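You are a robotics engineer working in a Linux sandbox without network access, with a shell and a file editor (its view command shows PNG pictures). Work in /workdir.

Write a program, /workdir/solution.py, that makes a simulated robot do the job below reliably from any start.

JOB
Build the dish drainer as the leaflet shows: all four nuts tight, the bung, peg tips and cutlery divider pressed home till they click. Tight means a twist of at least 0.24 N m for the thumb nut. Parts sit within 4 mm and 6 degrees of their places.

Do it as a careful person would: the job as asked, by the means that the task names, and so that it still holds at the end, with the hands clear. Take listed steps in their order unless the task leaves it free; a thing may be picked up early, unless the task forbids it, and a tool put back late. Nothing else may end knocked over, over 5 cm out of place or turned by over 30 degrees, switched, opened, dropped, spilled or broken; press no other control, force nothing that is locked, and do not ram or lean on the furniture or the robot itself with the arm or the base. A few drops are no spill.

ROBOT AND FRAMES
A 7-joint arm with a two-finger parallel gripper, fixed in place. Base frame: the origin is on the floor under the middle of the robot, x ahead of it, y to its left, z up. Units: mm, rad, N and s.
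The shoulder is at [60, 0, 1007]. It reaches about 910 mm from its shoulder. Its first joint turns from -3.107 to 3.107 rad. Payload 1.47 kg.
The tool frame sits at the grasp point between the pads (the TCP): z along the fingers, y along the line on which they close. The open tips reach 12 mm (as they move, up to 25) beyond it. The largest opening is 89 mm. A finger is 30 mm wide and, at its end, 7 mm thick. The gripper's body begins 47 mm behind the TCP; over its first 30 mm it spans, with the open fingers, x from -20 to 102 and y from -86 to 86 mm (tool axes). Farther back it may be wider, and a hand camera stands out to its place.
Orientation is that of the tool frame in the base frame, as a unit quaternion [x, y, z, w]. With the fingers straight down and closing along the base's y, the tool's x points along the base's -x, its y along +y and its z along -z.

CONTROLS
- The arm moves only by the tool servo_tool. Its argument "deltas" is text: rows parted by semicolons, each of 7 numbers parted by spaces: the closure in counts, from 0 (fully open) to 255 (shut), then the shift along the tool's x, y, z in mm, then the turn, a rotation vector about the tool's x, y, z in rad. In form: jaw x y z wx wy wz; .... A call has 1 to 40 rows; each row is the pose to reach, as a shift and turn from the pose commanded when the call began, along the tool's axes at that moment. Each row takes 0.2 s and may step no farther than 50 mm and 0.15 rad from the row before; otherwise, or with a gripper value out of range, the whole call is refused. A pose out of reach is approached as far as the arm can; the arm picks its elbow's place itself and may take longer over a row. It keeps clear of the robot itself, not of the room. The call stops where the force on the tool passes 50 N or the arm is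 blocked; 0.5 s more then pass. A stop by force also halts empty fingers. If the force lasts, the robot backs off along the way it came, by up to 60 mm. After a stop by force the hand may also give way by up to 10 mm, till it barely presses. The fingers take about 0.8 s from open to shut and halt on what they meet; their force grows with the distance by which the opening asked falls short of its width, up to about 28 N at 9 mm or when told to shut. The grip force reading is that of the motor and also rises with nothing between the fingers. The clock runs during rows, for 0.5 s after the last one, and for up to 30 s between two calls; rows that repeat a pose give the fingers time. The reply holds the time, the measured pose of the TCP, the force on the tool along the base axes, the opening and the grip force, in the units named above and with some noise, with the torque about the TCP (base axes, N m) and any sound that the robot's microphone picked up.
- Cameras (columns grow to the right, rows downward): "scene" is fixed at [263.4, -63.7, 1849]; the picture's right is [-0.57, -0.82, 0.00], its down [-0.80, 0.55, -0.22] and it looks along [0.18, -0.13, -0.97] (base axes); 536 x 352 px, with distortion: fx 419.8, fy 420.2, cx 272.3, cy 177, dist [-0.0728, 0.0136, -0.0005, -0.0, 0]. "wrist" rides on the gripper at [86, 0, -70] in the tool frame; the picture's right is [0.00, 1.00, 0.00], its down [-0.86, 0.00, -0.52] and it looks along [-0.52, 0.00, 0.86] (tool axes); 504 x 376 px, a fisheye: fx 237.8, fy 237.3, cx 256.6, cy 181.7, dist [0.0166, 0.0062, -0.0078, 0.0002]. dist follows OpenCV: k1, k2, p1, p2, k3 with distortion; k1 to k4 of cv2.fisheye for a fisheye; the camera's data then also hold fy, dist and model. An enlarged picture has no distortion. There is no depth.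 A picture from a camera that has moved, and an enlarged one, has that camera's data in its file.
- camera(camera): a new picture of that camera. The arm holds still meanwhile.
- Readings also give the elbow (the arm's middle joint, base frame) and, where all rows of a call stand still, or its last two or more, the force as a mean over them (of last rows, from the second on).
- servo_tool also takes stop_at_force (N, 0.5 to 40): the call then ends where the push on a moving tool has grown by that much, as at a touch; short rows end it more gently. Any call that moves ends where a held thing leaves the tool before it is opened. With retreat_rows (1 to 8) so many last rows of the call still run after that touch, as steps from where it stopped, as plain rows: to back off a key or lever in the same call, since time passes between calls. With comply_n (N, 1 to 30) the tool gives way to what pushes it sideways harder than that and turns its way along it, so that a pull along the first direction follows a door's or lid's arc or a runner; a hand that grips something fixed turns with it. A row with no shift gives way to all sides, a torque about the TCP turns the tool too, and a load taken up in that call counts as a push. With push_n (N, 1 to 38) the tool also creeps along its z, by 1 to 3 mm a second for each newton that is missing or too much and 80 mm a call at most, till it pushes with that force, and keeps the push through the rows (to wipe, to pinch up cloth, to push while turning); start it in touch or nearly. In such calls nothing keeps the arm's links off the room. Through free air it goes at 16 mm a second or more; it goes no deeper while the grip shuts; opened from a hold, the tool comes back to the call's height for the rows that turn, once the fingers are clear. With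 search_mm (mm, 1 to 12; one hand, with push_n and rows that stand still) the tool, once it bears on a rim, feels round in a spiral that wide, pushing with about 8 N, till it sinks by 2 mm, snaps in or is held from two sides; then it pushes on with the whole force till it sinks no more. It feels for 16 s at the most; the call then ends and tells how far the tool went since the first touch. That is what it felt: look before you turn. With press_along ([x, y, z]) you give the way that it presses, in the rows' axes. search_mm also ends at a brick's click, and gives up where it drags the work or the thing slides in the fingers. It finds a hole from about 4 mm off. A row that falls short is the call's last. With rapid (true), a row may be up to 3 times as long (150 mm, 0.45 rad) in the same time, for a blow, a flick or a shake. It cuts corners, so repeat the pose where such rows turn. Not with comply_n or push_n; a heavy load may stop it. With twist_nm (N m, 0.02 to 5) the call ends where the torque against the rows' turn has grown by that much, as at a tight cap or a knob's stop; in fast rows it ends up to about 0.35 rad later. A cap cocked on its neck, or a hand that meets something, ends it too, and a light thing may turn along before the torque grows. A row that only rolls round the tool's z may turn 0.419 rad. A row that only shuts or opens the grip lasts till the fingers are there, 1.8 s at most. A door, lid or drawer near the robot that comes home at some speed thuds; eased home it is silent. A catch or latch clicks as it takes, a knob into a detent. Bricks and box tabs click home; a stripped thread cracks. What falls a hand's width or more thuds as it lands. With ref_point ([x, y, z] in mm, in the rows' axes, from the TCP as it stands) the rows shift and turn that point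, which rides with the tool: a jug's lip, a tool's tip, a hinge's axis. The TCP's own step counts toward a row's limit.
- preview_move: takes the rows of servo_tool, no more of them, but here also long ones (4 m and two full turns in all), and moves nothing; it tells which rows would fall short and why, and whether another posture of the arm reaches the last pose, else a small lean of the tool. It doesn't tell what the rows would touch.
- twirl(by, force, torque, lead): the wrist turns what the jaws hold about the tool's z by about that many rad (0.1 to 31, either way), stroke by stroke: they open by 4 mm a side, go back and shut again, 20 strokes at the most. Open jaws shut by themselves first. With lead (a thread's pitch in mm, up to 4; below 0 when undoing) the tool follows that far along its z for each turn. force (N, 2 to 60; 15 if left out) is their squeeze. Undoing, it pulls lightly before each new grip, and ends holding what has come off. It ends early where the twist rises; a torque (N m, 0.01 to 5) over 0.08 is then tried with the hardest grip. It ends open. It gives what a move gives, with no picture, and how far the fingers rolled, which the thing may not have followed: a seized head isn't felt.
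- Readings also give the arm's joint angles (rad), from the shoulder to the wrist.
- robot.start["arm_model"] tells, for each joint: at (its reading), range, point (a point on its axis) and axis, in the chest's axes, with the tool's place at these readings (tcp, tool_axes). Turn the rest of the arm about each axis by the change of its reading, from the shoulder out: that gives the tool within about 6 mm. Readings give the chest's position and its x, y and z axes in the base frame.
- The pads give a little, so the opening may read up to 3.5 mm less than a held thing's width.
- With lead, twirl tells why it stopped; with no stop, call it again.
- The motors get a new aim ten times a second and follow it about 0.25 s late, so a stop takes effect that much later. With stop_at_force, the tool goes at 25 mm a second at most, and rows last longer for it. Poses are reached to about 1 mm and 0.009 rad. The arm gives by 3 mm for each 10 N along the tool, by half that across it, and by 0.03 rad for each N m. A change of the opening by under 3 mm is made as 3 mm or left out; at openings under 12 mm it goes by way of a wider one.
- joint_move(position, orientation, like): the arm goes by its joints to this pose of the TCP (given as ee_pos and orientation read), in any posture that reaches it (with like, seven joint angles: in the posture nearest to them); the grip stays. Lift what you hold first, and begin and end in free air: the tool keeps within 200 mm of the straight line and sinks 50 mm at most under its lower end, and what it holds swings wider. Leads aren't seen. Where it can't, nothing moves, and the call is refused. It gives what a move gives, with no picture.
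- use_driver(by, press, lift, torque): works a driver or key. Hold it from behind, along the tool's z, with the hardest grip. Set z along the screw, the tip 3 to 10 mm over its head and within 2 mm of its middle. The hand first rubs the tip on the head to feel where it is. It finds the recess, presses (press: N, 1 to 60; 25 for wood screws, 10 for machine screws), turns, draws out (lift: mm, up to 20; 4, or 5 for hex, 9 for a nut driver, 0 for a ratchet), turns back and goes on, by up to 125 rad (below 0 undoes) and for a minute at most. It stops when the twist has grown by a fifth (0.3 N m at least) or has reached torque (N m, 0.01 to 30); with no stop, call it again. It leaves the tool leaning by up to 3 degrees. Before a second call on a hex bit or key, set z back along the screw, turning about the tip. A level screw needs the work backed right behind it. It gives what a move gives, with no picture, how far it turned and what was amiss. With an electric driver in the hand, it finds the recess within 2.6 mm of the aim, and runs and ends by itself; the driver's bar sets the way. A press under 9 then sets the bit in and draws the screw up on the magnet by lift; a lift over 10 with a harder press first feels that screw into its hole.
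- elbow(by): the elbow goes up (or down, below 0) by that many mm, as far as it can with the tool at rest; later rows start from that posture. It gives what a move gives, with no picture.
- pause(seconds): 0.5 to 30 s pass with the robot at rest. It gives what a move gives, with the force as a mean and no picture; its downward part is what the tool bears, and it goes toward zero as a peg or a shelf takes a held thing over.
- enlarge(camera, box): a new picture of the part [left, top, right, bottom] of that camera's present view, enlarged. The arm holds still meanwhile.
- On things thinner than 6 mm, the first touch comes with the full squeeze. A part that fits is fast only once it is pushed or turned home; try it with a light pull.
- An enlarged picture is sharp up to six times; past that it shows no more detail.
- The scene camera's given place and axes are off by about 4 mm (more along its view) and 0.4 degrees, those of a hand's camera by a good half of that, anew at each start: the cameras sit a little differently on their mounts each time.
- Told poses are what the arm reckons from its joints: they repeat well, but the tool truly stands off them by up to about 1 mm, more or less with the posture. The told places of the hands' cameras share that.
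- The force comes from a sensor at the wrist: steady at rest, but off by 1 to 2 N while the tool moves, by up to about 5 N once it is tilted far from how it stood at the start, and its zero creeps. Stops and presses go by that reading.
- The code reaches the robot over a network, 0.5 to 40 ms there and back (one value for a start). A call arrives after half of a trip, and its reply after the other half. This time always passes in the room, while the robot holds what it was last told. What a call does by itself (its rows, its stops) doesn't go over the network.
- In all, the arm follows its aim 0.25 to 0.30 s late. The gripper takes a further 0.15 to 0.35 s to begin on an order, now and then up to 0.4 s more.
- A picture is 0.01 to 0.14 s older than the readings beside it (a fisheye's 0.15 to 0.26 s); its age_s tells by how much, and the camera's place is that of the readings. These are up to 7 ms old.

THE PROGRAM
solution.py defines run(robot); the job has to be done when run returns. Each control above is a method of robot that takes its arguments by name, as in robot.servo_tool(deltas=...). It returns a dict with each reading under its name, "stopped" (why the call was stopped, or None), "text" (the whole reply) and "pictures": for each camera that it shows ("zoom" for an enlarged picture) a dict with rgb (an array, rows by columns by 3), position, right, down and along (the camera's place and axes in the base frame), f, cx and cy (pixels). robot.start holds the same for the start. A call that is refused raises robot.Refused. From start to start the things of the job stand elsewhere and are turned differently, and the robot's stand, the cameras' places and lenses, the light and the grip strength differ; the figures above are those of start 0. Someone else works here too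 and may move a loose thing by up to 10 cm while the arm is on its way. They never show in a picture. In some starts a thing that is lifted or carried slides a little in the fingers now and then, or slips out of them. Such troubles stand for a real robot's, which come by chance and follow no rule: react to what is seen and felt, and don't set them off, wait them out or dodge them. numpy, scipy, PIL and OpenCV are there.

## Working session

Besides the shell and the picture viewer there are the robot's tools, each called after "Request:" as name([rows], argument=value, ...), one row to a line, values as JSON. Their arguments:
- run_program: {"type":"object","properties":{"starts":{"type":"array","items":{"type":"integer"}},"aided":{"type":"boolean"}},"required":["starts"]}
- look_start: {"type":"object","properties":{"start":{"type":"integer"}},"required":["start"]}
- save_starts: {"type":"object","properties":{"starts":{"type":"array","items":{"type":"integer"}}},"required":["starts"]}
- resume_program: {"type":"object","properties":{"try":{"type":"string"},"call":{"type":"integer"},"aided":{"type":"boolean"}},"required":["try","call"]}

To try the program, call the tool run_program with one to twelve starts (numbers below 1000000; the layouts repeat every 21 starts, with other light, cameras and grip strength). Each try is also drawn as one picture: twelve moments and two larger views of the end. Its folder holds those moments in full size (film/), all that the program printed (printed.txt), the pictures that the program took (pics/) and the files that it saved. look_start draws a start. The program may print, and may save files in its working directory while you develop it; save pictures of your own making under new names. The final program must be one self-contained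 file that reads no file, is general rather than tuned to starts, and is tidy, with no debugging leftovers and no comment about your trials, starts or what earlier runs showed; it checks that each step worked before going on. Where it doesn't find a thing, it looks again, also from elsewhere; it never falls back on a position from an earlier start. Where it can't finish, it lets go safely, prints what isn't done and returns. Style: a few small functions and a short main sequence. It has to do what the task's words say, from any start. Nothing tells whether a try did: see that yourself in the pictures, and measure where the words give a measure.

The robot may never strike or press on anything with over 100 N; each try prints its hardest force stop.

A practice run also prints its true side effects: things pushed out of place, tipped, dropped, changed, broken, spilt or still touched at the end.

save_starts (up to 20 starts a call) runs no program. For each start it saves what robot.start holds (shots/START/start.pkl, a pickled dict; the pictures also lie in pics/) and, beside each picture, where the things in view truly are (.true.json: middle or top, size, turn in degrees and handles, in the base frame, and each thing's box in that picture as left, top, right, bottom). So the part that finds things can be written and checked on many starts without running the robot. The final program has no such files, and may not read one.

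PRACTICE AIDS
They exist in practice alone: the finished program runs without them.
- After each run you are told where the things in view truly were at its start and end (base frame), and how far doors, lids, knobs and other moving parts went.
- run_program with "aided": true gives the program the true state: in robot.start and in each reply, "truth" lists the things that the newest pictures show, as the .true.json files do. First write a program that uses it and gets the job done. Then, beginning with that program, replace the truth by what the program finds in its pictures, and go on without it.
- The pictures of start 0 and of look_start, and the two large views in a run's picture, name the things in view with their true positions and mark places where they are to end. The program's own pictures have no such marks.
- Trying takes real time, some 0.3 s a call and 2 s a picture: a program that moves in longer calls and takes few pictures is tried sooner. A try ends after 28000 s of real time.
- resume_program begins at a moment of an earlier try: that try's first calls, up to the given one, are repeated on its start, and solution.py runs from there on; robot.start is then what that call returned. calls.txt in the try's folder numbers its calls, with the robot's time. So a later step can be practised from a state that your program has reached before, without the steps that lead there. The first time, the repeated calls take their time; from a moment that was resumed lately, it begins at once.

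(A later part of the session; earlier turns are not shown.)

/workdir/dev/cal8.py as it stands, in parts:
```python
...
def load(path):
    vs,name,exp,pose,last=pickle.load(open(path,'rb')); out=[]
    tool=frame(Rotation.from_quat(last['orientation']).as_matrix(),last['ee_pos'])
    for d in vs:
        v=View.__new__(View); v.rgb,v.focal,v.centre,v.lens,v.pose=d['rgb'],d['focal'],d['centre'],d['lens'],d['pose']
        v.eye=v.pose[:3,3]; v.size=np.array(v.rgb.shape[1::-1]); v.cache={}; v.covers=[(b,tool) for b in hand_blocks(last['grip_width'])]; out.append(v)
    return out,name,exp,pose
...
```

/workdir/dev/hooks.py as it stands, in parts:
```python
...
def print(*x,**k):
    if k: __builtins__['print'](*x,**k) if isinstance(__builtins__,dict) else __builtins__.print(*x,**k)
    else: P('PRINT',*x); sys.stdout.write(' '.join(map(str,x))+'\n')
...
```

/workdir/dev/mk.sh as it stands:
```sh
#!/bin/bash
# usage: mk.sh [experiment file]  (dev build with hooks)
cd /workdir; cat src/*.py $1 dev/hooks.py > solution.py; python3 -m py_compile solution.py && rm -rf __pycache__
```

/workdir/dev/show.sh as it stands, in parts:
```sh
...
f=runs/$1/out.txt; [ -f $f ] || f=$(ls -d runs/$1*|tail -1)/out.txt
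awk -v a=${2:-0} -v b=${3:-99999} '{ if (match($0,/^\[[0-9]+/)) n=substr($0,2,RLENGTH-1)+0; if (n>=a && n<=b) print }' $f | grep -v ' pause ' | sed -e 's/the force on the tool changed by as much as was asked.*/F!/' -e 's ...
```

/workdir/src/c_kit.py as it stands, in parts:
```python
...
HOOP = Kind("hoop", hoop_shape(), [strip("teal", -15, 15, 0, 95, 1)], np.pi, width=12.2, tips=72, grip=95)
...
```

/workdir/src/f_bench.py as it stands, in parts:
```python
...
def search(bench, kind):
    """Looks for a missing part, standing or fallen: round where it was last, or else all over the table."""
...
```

View /tmp/t.png

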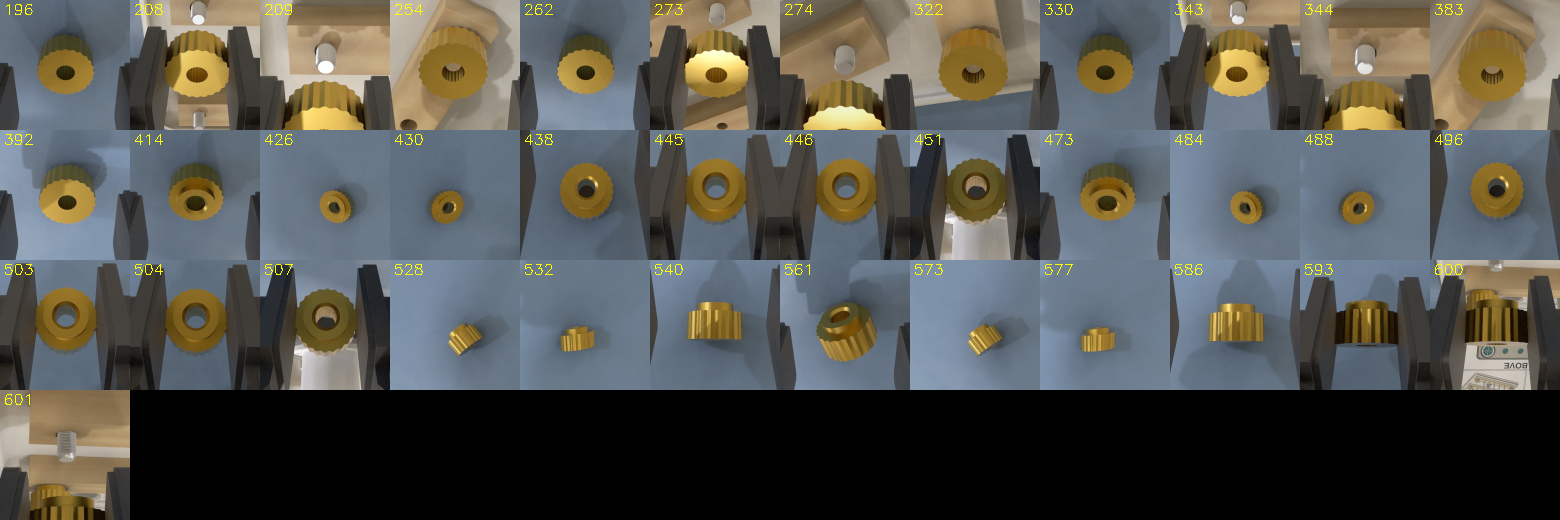

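View /tmp/u.png

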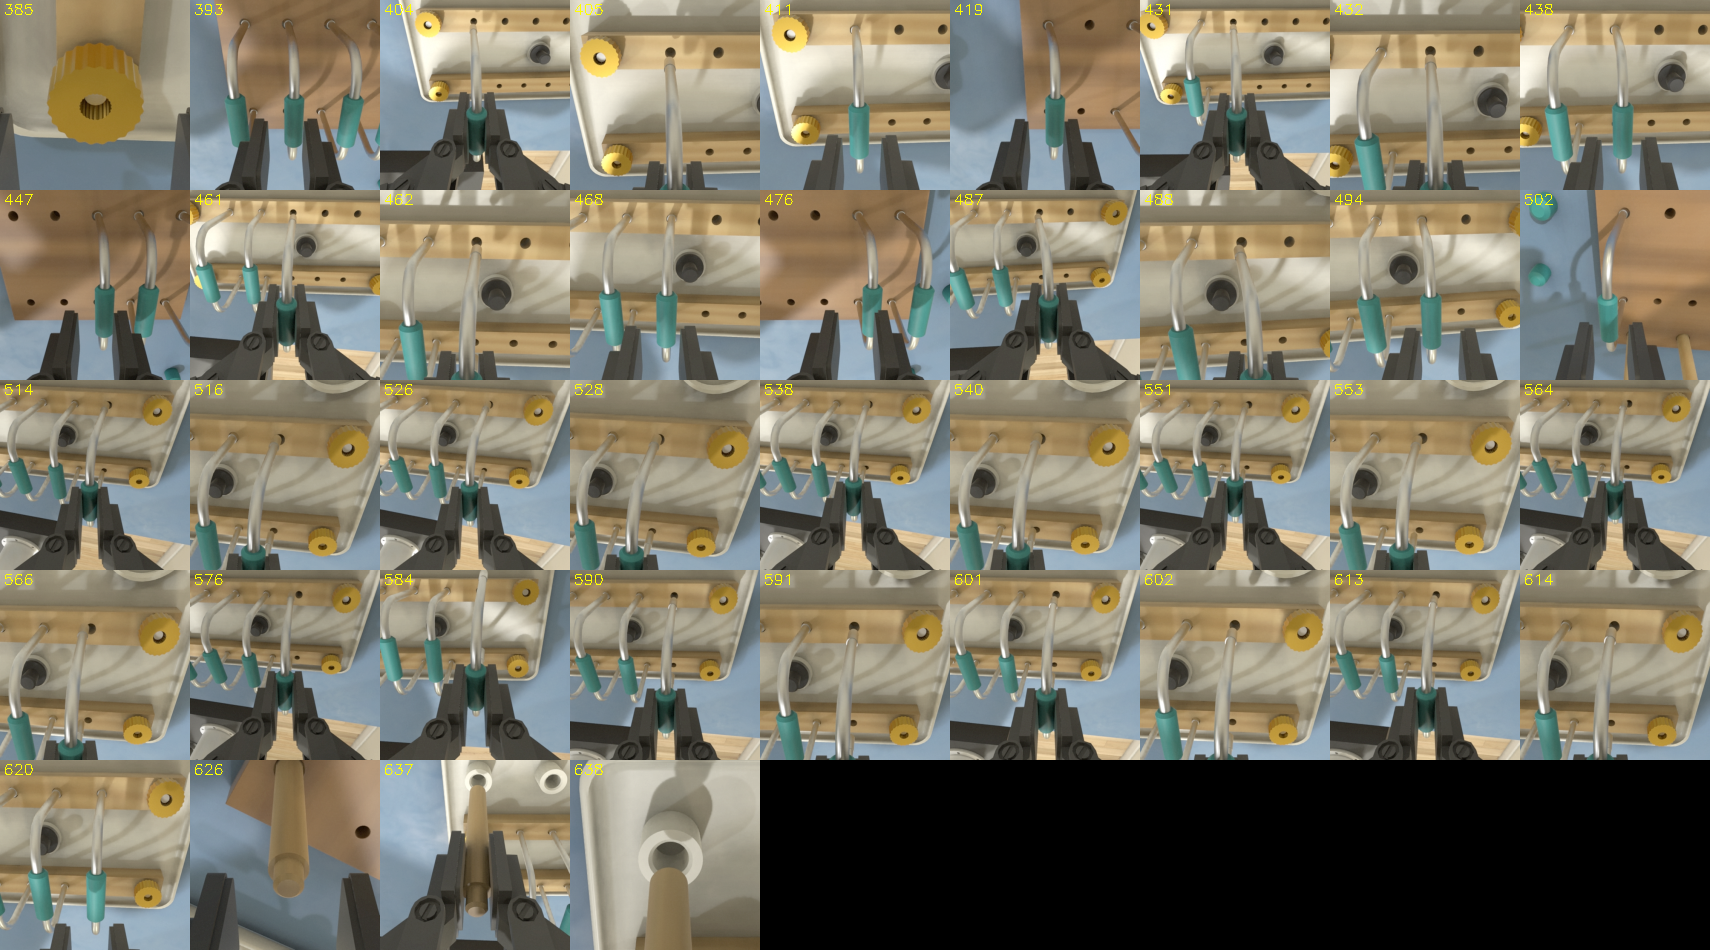

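```bash
cd /workdir; python - <<'E'
import glob,re,numpy as np,cv2
num=lambda p:int(p.split('/')[-1].split('_')[0])
f=[f for f in sorted(glob.glob('runs/056_start141/pics/*_zoom.png'),key=num) if num(f)>601][0]; print(f)
cv2.imwrite('/tmp/t.png',(255*(cv2.resize(cv2.imread(f),(300,300))/255.)**.7).astype(np.uint8))
rows=[]
for f in sorted(glob.glob('runs/046*/out.txt')+glob.glob('runs/05[125]*/out.txt')):
    for part in re.split(r'STATE step ',open(f).read())[1:]:
        if ' hoop' not in part[:10]: continue
        m=re.search(r"servo 1[5-7] 255 (\S+) (\S+) (\S+) .*stop_at_force': 6",part)
        if not m: continue
        first=part[:m.start()]
        sway=np.degrees(float(m.group(2))/float(m.group(3))); pitch=np.degrees(float(m.group(1))/float(m.group(3)))
        sc=[float(x) for x in re.findall(r'fit sight_held HOOP \[\d+\] (\S+)',first)[-3:]]
        miss=part.count('did not go in'); moved=first.count('has moved')+first.count('slipped')
        rows.append((abs(sway),miss,moved,sc[0],pitch,f[5:-8],part[:2]))
a=np.array([r[:5] for r in rows]); print(len(a))
for lo,hi in ((0,1),(1,2),(2,3),(3,4),(4,30)):
    k=(a[:,0]>=lo)&(a[:,0]<hi)&(a[:,2]==0); print('sway',lo,hi,'n',k.sum(),'missed',(a[k,1]>0).sum(),'misses',a[k,1].sum(),'score %.2f'%a[k,3].mean())
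k=a[:,2]>0; print('moved',k.sum(),(a[k,1]>0).sum(),a[k,1].sum())
for r in rows:
    if r[1]: print('%.1f %d %d %.2f %.1f %s %s'%r)
E
```

```text
runs/056_start141/pics/708_zoom.png
235
sway 0 1 n 2 missed 0 misses 0.0 score 0.76
sway 1 2 n 6 missed 0 misses 0.0 score 0.71
sway 2 3 n 131 missed 3 misses 4.0 score 0.71
sway 3 4 n 57 missed 1 misses 3.0 score 0.70
sway 4 30 n 29 missed 1 misses 1.0 score 0.63
moved 10 1 5.0
7.9 5 1 0.59 -4.2 051_start101 11
4.8 1 0 0.73 0.3 052_start121 11
2.5 1 0 0.74 -0.3 055_start128 7 
2.5 1 0 0.78 -0.2 055_start134 7 
2.0 2 0 0.67 0.1 055_start137 9 
3.5 3 0 0.55 -0.2 055_start137 10
```

View /tmp/t.png

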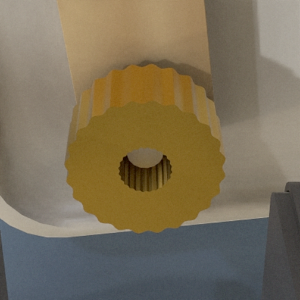

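```bash
cd /workdir; cp solution.py backup/solution_056_clean.py; bash dev/mk.sh
```

```text
(no output)
```

Request:
run_program(starts=[149])

```text
start 149: the program ran to its end; ended at 1527 s after 912 calls; force stops 0; side effects: none; picture: runs/057_start149/film.png
truly, at the start (base frame, mm): dish drainer base middle [530.0, -153.0, 761.0], turned -86.0 degrees; bamboo rail middle [523.0, 65.0, 749.0], turned 179.0 degrees; bamboo rail middle [529.0, 131.0, 749.0], turned 3.0 degrees; plate hoop middle [482.0, -430.0, 795.0], turned -84.0 degrees; plate hoop middle [486.0, -466.0, 795.0], turned -84.0 degrees; plate hoop middle [490.0, -502.0, 795.0], turned -84.0 degrees; plate hoop middle [493.0, -533.0, 795.0], turned -84.0 degrees; plate hoop middle [497.0, -574.0, 795.0], turned -84.0 degrees; glass peg middle [583.0, -430.0, 801.0], turned -84.0 degrees; glass peg middle [589.0, -489.0, 801.0], turned -84.0 degrees; glass peg middle [595.0, -549.0, 801.0], turned -84.0 degrees; cutlery cup middle [505.0, 305.0, 790.0], turned -157.0 degrees; drain bung middle [373.0, -148.0, 753.0], turned -84.0 degrees; thumb nut middle [314.0, 155.0, 748.0], turned -136.0 degrees; thumb nut middle [365.0, -434.0, 748.0], turned -35.0 degrees; thumb nut middle [359.0, -265.0, 748.0], turned 164.0 degrees
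truly, at the end (base frame, mm): dish drainer base middle [529.0, -153.0, 761.0], turned -86.0 degrees; bamboo rail middle [451.0, -158.0, 762.0], turned 94.0 degrees; bamboo rail middle [541.0, -153.0, 762.0], turned -86.0 degrees; plate hoop middle [493.0, -120.0, 804.0], turned -86.0 degrees; plate hoop middle [491.0, -82.0, 804.0], turned -87.0 degrees; plate hoop middle [496.0, -156.0, 804.0], turned -86.0 degrees; plate hoop middle [499.0, -191.0, 804.0], turned -86.0 degrees; plate hoop middle [500.0, -227.0, 804.0], turned 93.0 degrees; glass peg middle [596.0, -31.0, 810.0], turned -27.0 degrees; glass peg middle [602.0, -103.0, 810.0], turned -87.0 degrees; glass peg middle [605.0, -174.0, 810.0], turned -101.0 degrees; cutlery cup middle [611.0, -254.0, 803.0], turned 131.0 degrees; drain bung middle [498.0, -173.0, 767.0], turned -94.0 degrees; thumb nut middle [444.0, -38.0, 779.0], turned 177.0 degrees; thumb nut middle [549.0, -272.0, 779.0], turned 98.0 degrees; thumb nut middle [534.0, -33.0, 779.0], turned -159.0 degrees
trying again: the rail is not as it was
trying again: the hoop has moved in the fingers
trying again: the hoop has moved in the fingers
trying again: the hoop did not go in
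trying again: the hoop did not go in
trying again: the hoop has moved in the fingers
trying again: the hoop does not go in as it is held
trying again: the hoop did not go in
trying again: the hoop did not go in
trying again: the hoop did not go in
trying again: the hoop did not go in
trying again: the hoop did not go in
trying again: the hoop did not go in
trying again: the hoop did not go in
trying again: the hoop did not go in
trying again: the hoop did not go in
```

```bash
cd /workdir; grep -n 'CAL level\|STATE step .* hoop\|STATE step 12\|PRINT' runs/057_start149/out.txt | cut -c1-120; awk '/STATE step 11/,/STATE step 12/' runs/057_start149/out.txt | sed 's/ J[-0-9.,]*//; s/  */ /g' | grep -v 'pause\|WAY\|BASE\|stock\|HOLDER' | cut -c1-135 | head -42
```

```text
27:[29 60]    CAL level 739.9 [ 0.39  1.47  2.8   0.14 -0.01  0.  ] leaflet [ 704.79 -138.32]
75:[66 105] PRINT trying again: the rail is not as it was
420:[362 553] STATE step 7 hoop
445:[380 586] PRINT trying again: the hoop has moved in the fingers
464:[394 603] STATE step 8 hoop
491:[414 639] PRINT trying again: the hoop has moved in the fingers
507:[426 677] PRINT trying again: the hoop did not go in
523:[438 704] PRINT trying again: the hoop did not go in
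538:[449 720] PRINT trying again: the hoop has moved in the fingers
554:[458 763] PRINT trying again: the hoop does not go in as it is held
700:[503 858] PRINT trying again: the hoop did not go in
715:[514 873] PRINT trying again: the hoop did not go in
729:[524 887] PRINT trying again: the hoop did not go in
743:[534 902] PRINT trying again: the hoop did not go in
758:[545 917] PRINT trying again: the hoop did not go in
777:[559 936] STATE step 9 hoop
810:[584 979] STATE step 10 hoop
844:[610 1022] STATE step 11 hoop
874:[633 1075] PRINT trying again: the hoop did not go in
890:[645 1105] PRINT trying again: the hoop did not go in
904:[655 1119] PRINT trying again: the hoop did not go in
918:[665 1133] PRINT trying again: the hoop did not go in
936:[678 1152] STATE step 12 peg
[610 1022] STATE step 11 hoop
[610 1022] chose hoop [ 497. -570. 744.] polar [715.45 2.12 0.12 -0.15] at [ -3. 2. 100.] 0.5s
[611 1024] servo 1 199 -0.0403 1.22 -13.5 0 0 -0 > 498.4 -189.4 910.1 F 0.2 0.2 -0.8 T -0.02 w 19.7
[612 1030] servo 26 199 -28.6 375 35.5 0.243 0.0426 3.11 > 493.5 -568.1 908.2 F 0.5 0.0 -0.7 T -0.03 w 19.7
[614 1031] chose hoop [ 497. -571. 744.] polar [715.85 2.12 0.12 -0.15] at [ -3. 2. 100.] 0.5s
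[615 1032] servo 1 199 -0.231 -0.183 -1.51 0 -0 -0 > 492.8 -567.5 910.1 F 0.4 0.5 -0.5 T -0.05 w 19.7
[616 1034] servo 2 199 4.05 2.17 26.2 -0.0003 0.0004 0.002 > 493.2 -568.6 883.2 F 0.2 0.1 -0.6 T -0.03 w 19.7
[618 1035] fit confirm HOOP [283] 0.79 at [ 497.08 -571.04 743.9 ] d [ 0.21 0.11 -0. ] [2.84 0.03 0.23] 0.2s
[619 1036] servo 1 199 0.266 -3.96 5.79 -0.0012 -0.0003 -0.0037 > 494.6 -573.7 879.0 F 0.7 0.2 -0.1 T -0.05 w 19.7
[620 1038] servo 7 199 5.1 4.04 33.5 -0 0 0 {'stop_at_force': 8} > 493.9 -573.4 843.8 F 0.4 0.3 -0.7 T -0.04 w 19.7
[621 1039] servo 1 255 0 0 0 0 0 0 > 494.0 -573.4 844.1 F 0.2 0.7 -0.2 T 0.08 w 11.9
[622 1040] servo 4 255 -3.59 -2.84 -23.6 -0 0 0 > 494.4 -573.7 868.3 F 0.1 0.0 -1.3 T -0.03 w 11.9
[623 1052] servo 36 255 -61.2 329 -146 -0.461 -0.449 -3.05 > 504.6 -226.7 982.2 F 0.5 0.2 -0.6 T -0.01 w 11.9
[626 1058] servo 4 255 16.3 14.8 87.7 0.0003 -0.0019 -0.0009 {'stop_at_force': 8} > 507.2 -226.0 891.7 F 0.4 0.6 -0.7 T 0.01 w 11.9
[628 1059] fit sight_held HOOP [285] 0.36 at [ 504.68 -223.08 790.85] d [ 0.68 2.07 -0.03] [-1.19 0.32 0.76] 0.1s
[628 1059] fit sight_held HOOP [286] 0.39 at [ 503.54 -222.19 800.23] d [-0.47 2.96 9.35] [-1.8 -0.16 0.12] 0.1s
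[628 1059] fit sight_held HOOP [287] 0.42 at [ 505.48 -220.28 801.44] d [ 1.47 4.87 10.57] [-3.05 2.42 -0.24] 1.7s
[629 1059] fit sight_held HOOP [288, 289] 0.47 at [ 445.78 -213.91 828.03] d [-58.22 11.24 37.16] [-10.06 -51.05 -0.13] 11.0s
[630 1059] fit sight_seat ? [290] 0.60 at [ 500.52 -226.55 752.9 ] d [ 0.23 -0.54 -0. ] [-0. 0. -0.03] 0.1s
[631 1073] servo 1 255 -1.26 3.44 15.9 -0.0186 -0.0037 0.0186 > 503.8 -227.1 876.8 F 0.8 0.3 0.8 T 0.01 w 11.9
[632 1074] servo 16 255 4.78 4.67 30.6 -0 0 0 {'stop_at_force': 6} > 504.3 -227.4 876.3 F 0.1 -0.2 0.2 T -0.02 w 11.9 stopped in row 4:
[633 1075] servo 2 255 -0.822 -0.795 -5.05 0 -0 0 {'stop_at_force': 12} > 503.9 -227.0 881.8 F 0.4 0.3 -1.3 T -0.01 w 11.9
[633 1075] PRINT trying again: the hoop did not go in
[634 1077] servo 6 255 -16.7 -16.1 -97.6 -0.0052 0.0057 -0.0033 > 502.9 -226.6 982.1 F 0.2 0.1 -1.4 T -0.02 w 11.9
[637 1082] servo 4 255 17.5 13.7 87.6 0.0003 -0.0007 -0.0013 {'stop_at_force': 8} > 506.5 -226.7 891.4 F 0.5 0.5 -1.1 T 0.01 w 11.9
[639 1084] fit sight_held HOOP [292] 0.42 at [ 503.43 -224.42 791.27] d [-0.41 1.79 -0.04] [-0.96 -0.41 -0.59] 0.1s
[639 1084] fit sight_held HOOP [293] 0.42 at [ 504.74 -224.68 800.37] d [0.91 1.54 9.06] [-0.89 0.6 -0.59] 0.1s
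[639 1084] fit sight_held HOOP [294] 0.41 at [ 495.84 -223.82 804.62] d [-7.99 2.4 13.31] [-1.86 -3.6 -0.29] 1.8s
[640 1084] fit sight_held HOOP [295, 296] 0.45 at [ 445.04 -215.3 830.85] d [-58.8 10.92 39.54] [ -9.32 -52.85 -0.96] 11.6s
[641 1084] fit sight_seat ? [297] 0.61 at [ 500.27 -226.9 752.9 ] d [-0.02 -0.58 -0. ] [-0. 0. -0.05] 0.1s
[642 1098] servo 1 255 -1.52 3.16 16.2 -0.0177 0.0047 -0.0088 > 503.3 -227.9 875.6 F -0.1 0.2 -1.1 T -0.02 w 11.9
[643 1101] servo 16 255 4.38 3.98 29.4 -0 0 0 {'stop_at_force': 6} > 503.6 -227.4 859.4 F 0.4 0.2 -0.3 T -0.01 w 11.9 stopped in row 12
[644 1103] servo 7 255 1.97 1.81 13.6 0 0 0 {'stop_at_force': 14} > 503.8 -228.0 859.2 F -0.2 -0.2 0.2 T -0.03 w 11.9 stopped in row 6:
[645 1105] servo 8 255 -3.2 -2.83 -22 -0 0 -0 {'stop_at_force': 7} > 502.8 -228.5 881.7 F 0.2 0.5 -1.7 T -0.01 w 11.9
[645 1105] PRINT trying again: the hoop did not go in
[646 1107] servo 6 255 -15 -13.6 -98.2 0.0063 -0.0029 0.0005 > 502.2 -227.4 981.7 F 0.1 0.4 -1.4 T -0.01 w 11.9
[649 1112] servo 4 255 17 12.1 87.8 -0.0011 0.0009 0.0012 {'stop_at_force': 8} > 506.0 -227.1 891.4 F 0.3 0.3 -1.1 T -0.01 w 11.9
[651 1114] fit sight_held HOOP [299] 0.41 at [ 503.35 -225.61 791.01] d [ 0.3 0.34 -0.04] [-0.13 -0.02 -0.17] 0.1s
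[651 1114] fit sight_held HOOP [300] 0.52 at [ 502.35 -225.69 786.21] d [-0.69 0.26 -4.84] [-0.03 -0.4 0.01] 0.1s
[651 1114] fit sight_held HOOP [301] 0.43 at [ 480.71 -222. 793.99] d [-22.34 3.95 2.94] [ -3.23 -13.68 0.14] 1.7s
[652 1114] fit sight_seat ? [302] 0.60 at [ 500.71 -226.85 752.9 ] d [ 0.35 -0.42 -0. ] [-0. 0. -0.05] 0.1s
[653 1116] servo 1 255 -3.43 2.18 11.6 -0.0016 0.008 0.0012 > 501.1 -228.0 881.2 F 0.3 0.8 -1.2 T 0.0 w 11.9
```

```bash
cd /workdir; python - <<'E'
import cv2,numpy as np,pickle
ims=[]
for i in (285,292,299,300):
    raw=pickle.load(open('runs/057_start149/fits/%03d.pkl'%i,'rb'))[0][0]['rgb'][:,:,::-1]; ov=cv2.imread('runs/057_start149/fits/%03d.jpg'%i); print(raw.shape)
    h,w=raw.shape[:2]; c=lambda im:cv2.resize(im[:int(h*.8),int(w*.36):int(w*.72)],None,fx=2,fy=2,interpolation=cv2.INTER_CUBIC)
    ims+= [c(raw),c(ov)] if i!=300 else [c(ov)]
cv2.imwrite('/tmp/t.png',np.hstack(ims))
E
```

```text
(504, 504, 3)
(504, 504, 3)
(504, 504, 3)
(504, 504, 3)
```

View /tmp/t.png

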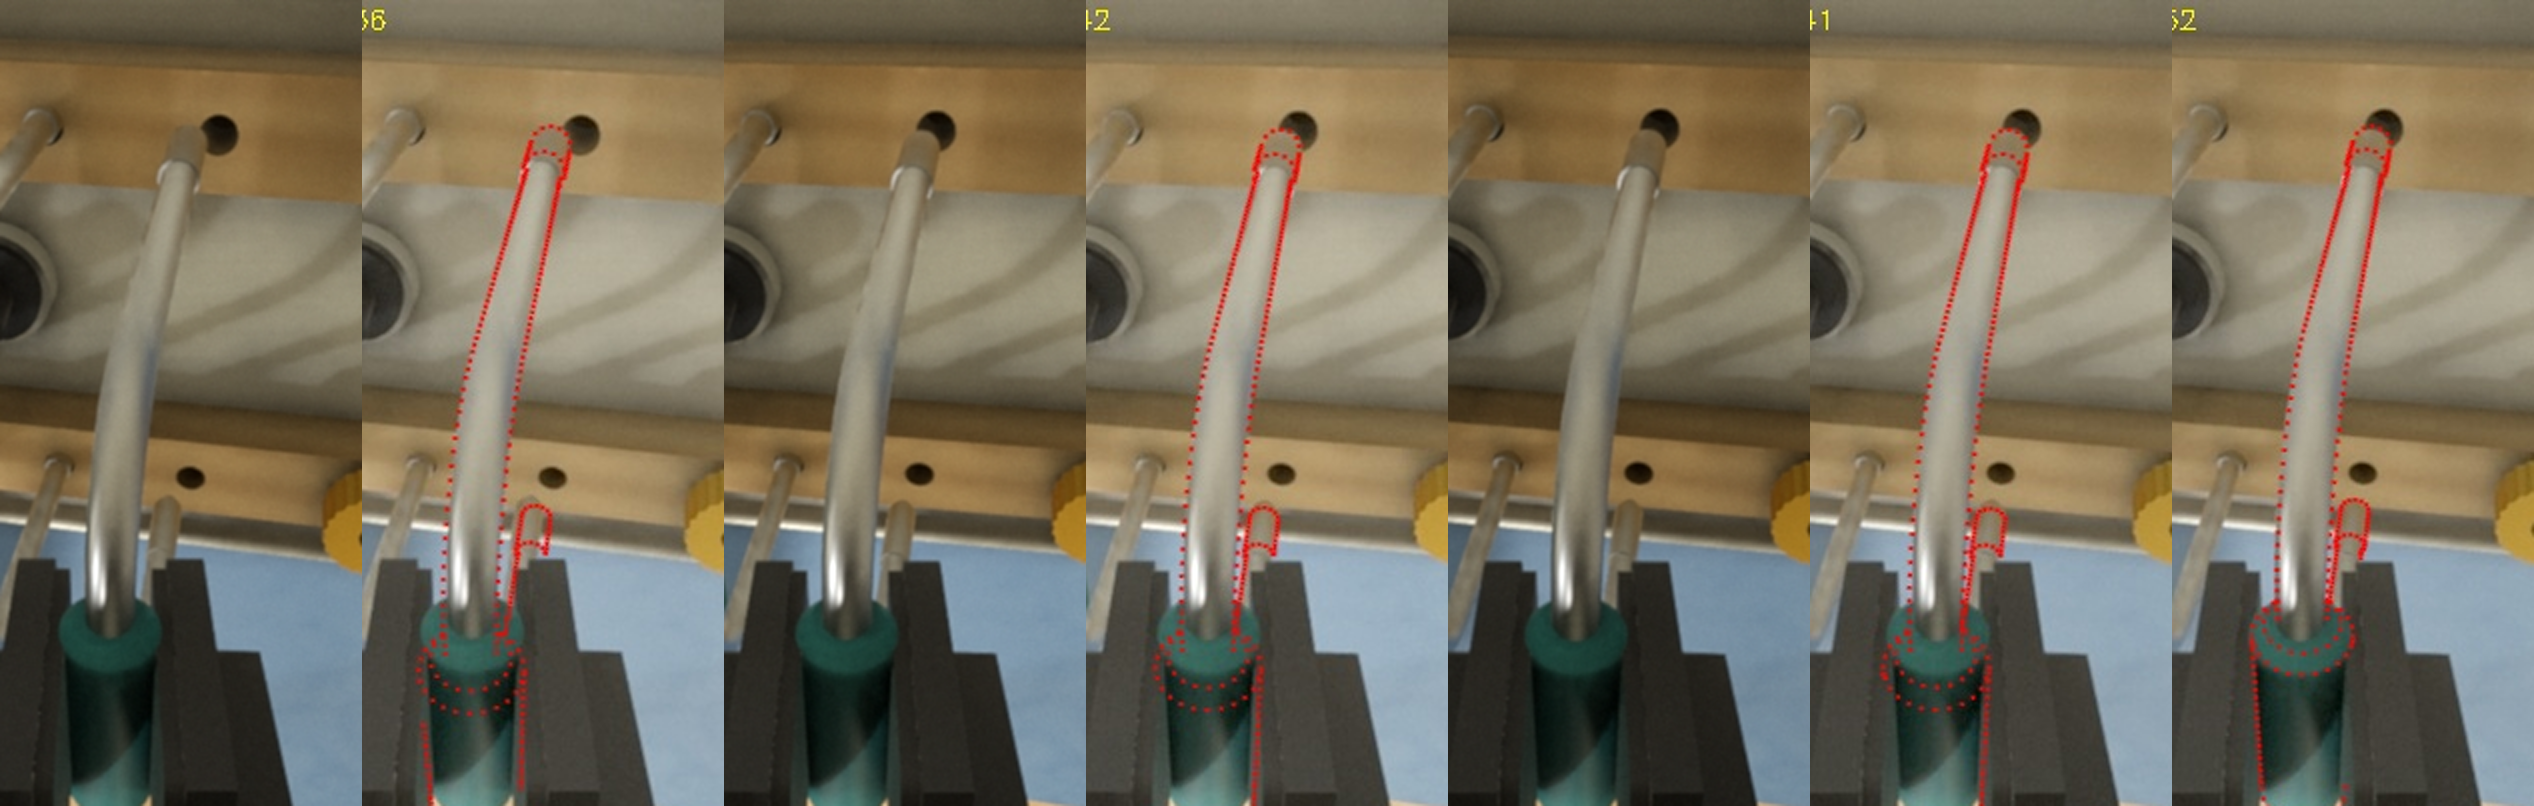

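```bash
cd /workdir; awk '/STATE step 8/,/STATE step 9/' runs/057_start149/out.txt | sed 's/ J[-0-9.,]*//; s/  */ /g; s/ at \[[^]]*\]//' | grep 'sight_held\|PRINT\|inserted\|REST\|chose' | sed 's/fit sight_held HOOP//; s/PRINT trying again: the hoop//' | cut -c1-90
```

```text
[394 603] chose hoop [ 490. -499. 744.] polar [658.57 -0.96 0. 0. ] 2.5s
[398 611] chose hoop [ 482. -427. 744.] polar [600.77 -0.89 0. 0. ] 2.7s
[413 639]  [90] 0.12 d [-0.14 1.26 0.03] [ 0.82 0. -0.19] 0.1s
[413 639]  [91] 0.37 d [ 1.32 -0.69 -17.54] [-0.37 -0.77 -0.45] 0.0s
[413 639]  [92] 0.34 d [-25.11 -6.75 11.6 ] [-3.25 14.09 0.25] 1.5s
[414 639]  [93, 94] 0.61 d [-61.18 -4.48 13.01] [-1.52 38.7 -2.4 ] 9.8s
[414 639]  has moved in the fingers
[420 661]  [96] 0.40 d [-1.08 -0.88 0.06] [-0.37 0.07 -0.62] 0.1s
[420 661]  [97] 0.38 d [-0.18 0.84 7.79] [0.52 0.08 0.23] 0.0s
[420 661]  [98] 0.42 d [3.67 0.9 5.36] [ 0.36 -2.8 0.21] 2.0s
[421 661]  [99, 100] 0.39 d [ 27.3 25.54 -17.19] [ 14.61 -13.44 -0.41] 8.8s
[426 677]  did not go in
[432 686]  [103] 0.42 d [-0.7 0.25 0.07] [ 0.25 0.07 -0.11] 0.1s
[432 686]  [104] 0.42 d [0.04 0.17 2.61] [ 0.12 -0.03 -0.21] 0.0s
[432 686]  [105] 0.42 d [-1.01 0.29 2.02] [ 0.24 0.5 -0.23] 2.2s
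[433 686]  [106, 107] 0.54 d [-75.5 -4.34 147.45] [ -0.5 113.36 -0.71] 9.9s
[438 704]  did not go in
[448 720]  [110] 0.39 d [-0.24 0.06 0.06] [ 0.06 0.04 -0.09] 0.1s
[448 720]  [111] 0.39 d [0.04 0.12 0.9 ] [ 0.08 -0.03 -0.13] 0.0s
[448 720]  [112] 0.42 d [-22.18 -4.47 12.07] [-1.94 16.09 0.08] 2.1s
[449 720]  [113, 114] 0.60 d [-77.25 -6.02 101.88] [-1.71 86.83 0.22] 10.0s
[449 720]  has moved in the fingers
[450 720]  [115] 0.55 d [-0.26 0.16 -0.15] [ 0.07 -0.09 0.07] 0.1s
[450 720]  [116] 0.57 d [-0.03 0.19 -2.71] [0.1 0.1 0.07] 0.0s
[450 720]  [117] 0.63 d [-0.07 -0.04 0.7 ] [-0.03 0.12 -0.05] 1.4s
[450 720] REST 103.1 [573. 170. 825.] lean 126 polar [598.65 -0. -0. -0. ]
[453 744]  [118] 0.43 d [-1.65 -0.5 0.53] [0.05 0.19 0.12] 0.1s
[453 744]  [119] 0.43 d [-0.7 -0.51 2.31] [-0.16 -0.86 0.12] 0.1s
[453 744]  [120] 0.42 d [11.38 3.05 17.63] [-0.24 12.19 0.38] 1.7s
[454 744]  [121, 122] 0.61 d [30.78 10.44 26.64] [ 0.78 40.37 0.13] 8.4s
[458 763]  does not go in as it is held
[479 787] chose hoop [683. 102. 744.] polar [622.41 -0.01 -0.12 0. ] 2.3s
[482 820] chose hoop [683. 102. 744.] polar [622.41 -0.01 -0.12 0. ] 2.4s
[492 832]  [229] 0.68 d [-0.2 0.16 0.89] [ 0.67 -0.08 -0.5 ] 0.1s
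[492 832]  [230] 0.68 d [-0.33 0.12 0.81] [ 0.72 -0.15 -0.47] 0.1s
[492 832]  [231] 0.75 d [-1.98 -0.5 -1.97] [-0.01 -0.35 1.04] 2.5s
[498 851]  [233] 0.73 d [-0.9 1.07 0.34] [-0.65 -0.4 -0. ] 0.1s
[498 851]  [234] 0.73 d [-0.94 1.13 0.47] [-0.72 -0.52 -0.17] 0.1s
[498 851]  [235] 0.73 d [-0.94 1.11 0.45] [-0.69 -0.47 -0.07] 2.0s
[503 858]  did not go in
[509 866]  [238] 0.72 d [ 0.16 -0.12 -0.09] [ 0.08 0.1 -0.01] 0.1s
[509 866]  [239] 0.72 d [ 0.18 -0.15 -0.12] [ 0.1 0.1 -0.01] 0.1s
[509 866]  [240] 0.73 d [ 0.13 -0.1 -0.12] [0.08 0.09 0.02] 2.0s
[514 873]  did not go in
[520 881]  [243] 0.72 d [ 0.17 -0.64 -0. ] [ 0.42 -0.03 -0.03] 0.1s
[520 881]  [244] 0.72 d [ 0.2 -0.55 -0.02] [0.39 0.1 0.02] 0.1s
[520 881]  [245] 0.73 d [ 0.17 -0.65 -0. ] [ 0.43 -0.04 -0.04] 2.0s
[524 887]  did not go in
[530 896]  [248] 0.73 d [-0.11 0.09 0.02] [-0.04 -0.04 -0.05] 0.1s
[530 896]  [249] 0.73 d [-0.12 0.1 0.04] [-0.05 -0.07 -0.09] 0.1s
[530 896]  [250] 0.73 d [-0.11 0.08 0.03] [-0.03 -0.04 -0.03] 2.2s
[534 902]  did not go in
[540 910]  [253] 0.73 d [-0.27 0.2 0.03] [-0.12 -0.16 0.05] 0.1s
[540 910]  [254] 0.73 d [-0.28 0.18 0.04] [-0.11 -0.16 0.07] 0.1s
[540 910]  [255] 0.73 d [-0.25 0.14 0.04] [-0.08 -0.16 0.05] 2.2s
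[545 917]  did not go in
[551 925]  [258] 0.71 d [-0.3 0.04 0.07] [-0.04 -0.02 0.19] 0.1s
[551 925]  [259] 0.73 d [-0.24 -0.16 0.13] [ 0.04 -0.15 -0. ] 0.1s
[551 925]  [260] 0.72 d [ 0.25 -0.59 0.06] [0.35 0.34 0.06] 2.2s
[554 932] inserted hoop [-0.21 -0.28 1.12] [-0.21 -0.16 -0.01]
```

```bash
cd /workdir && ls && ls backup | tail -20 && cat src/*.py | cmp - backup/solution_056_clean.py && echo same; cmp solution.py backup/solution_056_clean.py; wc -l src/*.py
```

```text
backup
dev
pics
runs
shots
solution.py
src
start0
solution_056_clean.py
src_045
src_051
src_052
src_056
same
  251 src/a_geom.py
  190 src/b_view.py
  143 src/c_kit.py
  104 src/d_spot.py
  244 src/e_arm.py
  498 src/f_bench.py
  285 src/g_pick.py
  304 src/h_place.py
 2019 totalcmp: EOF on ‘backup/solution_056_clean.py’ after byte 95065, line 2019
```

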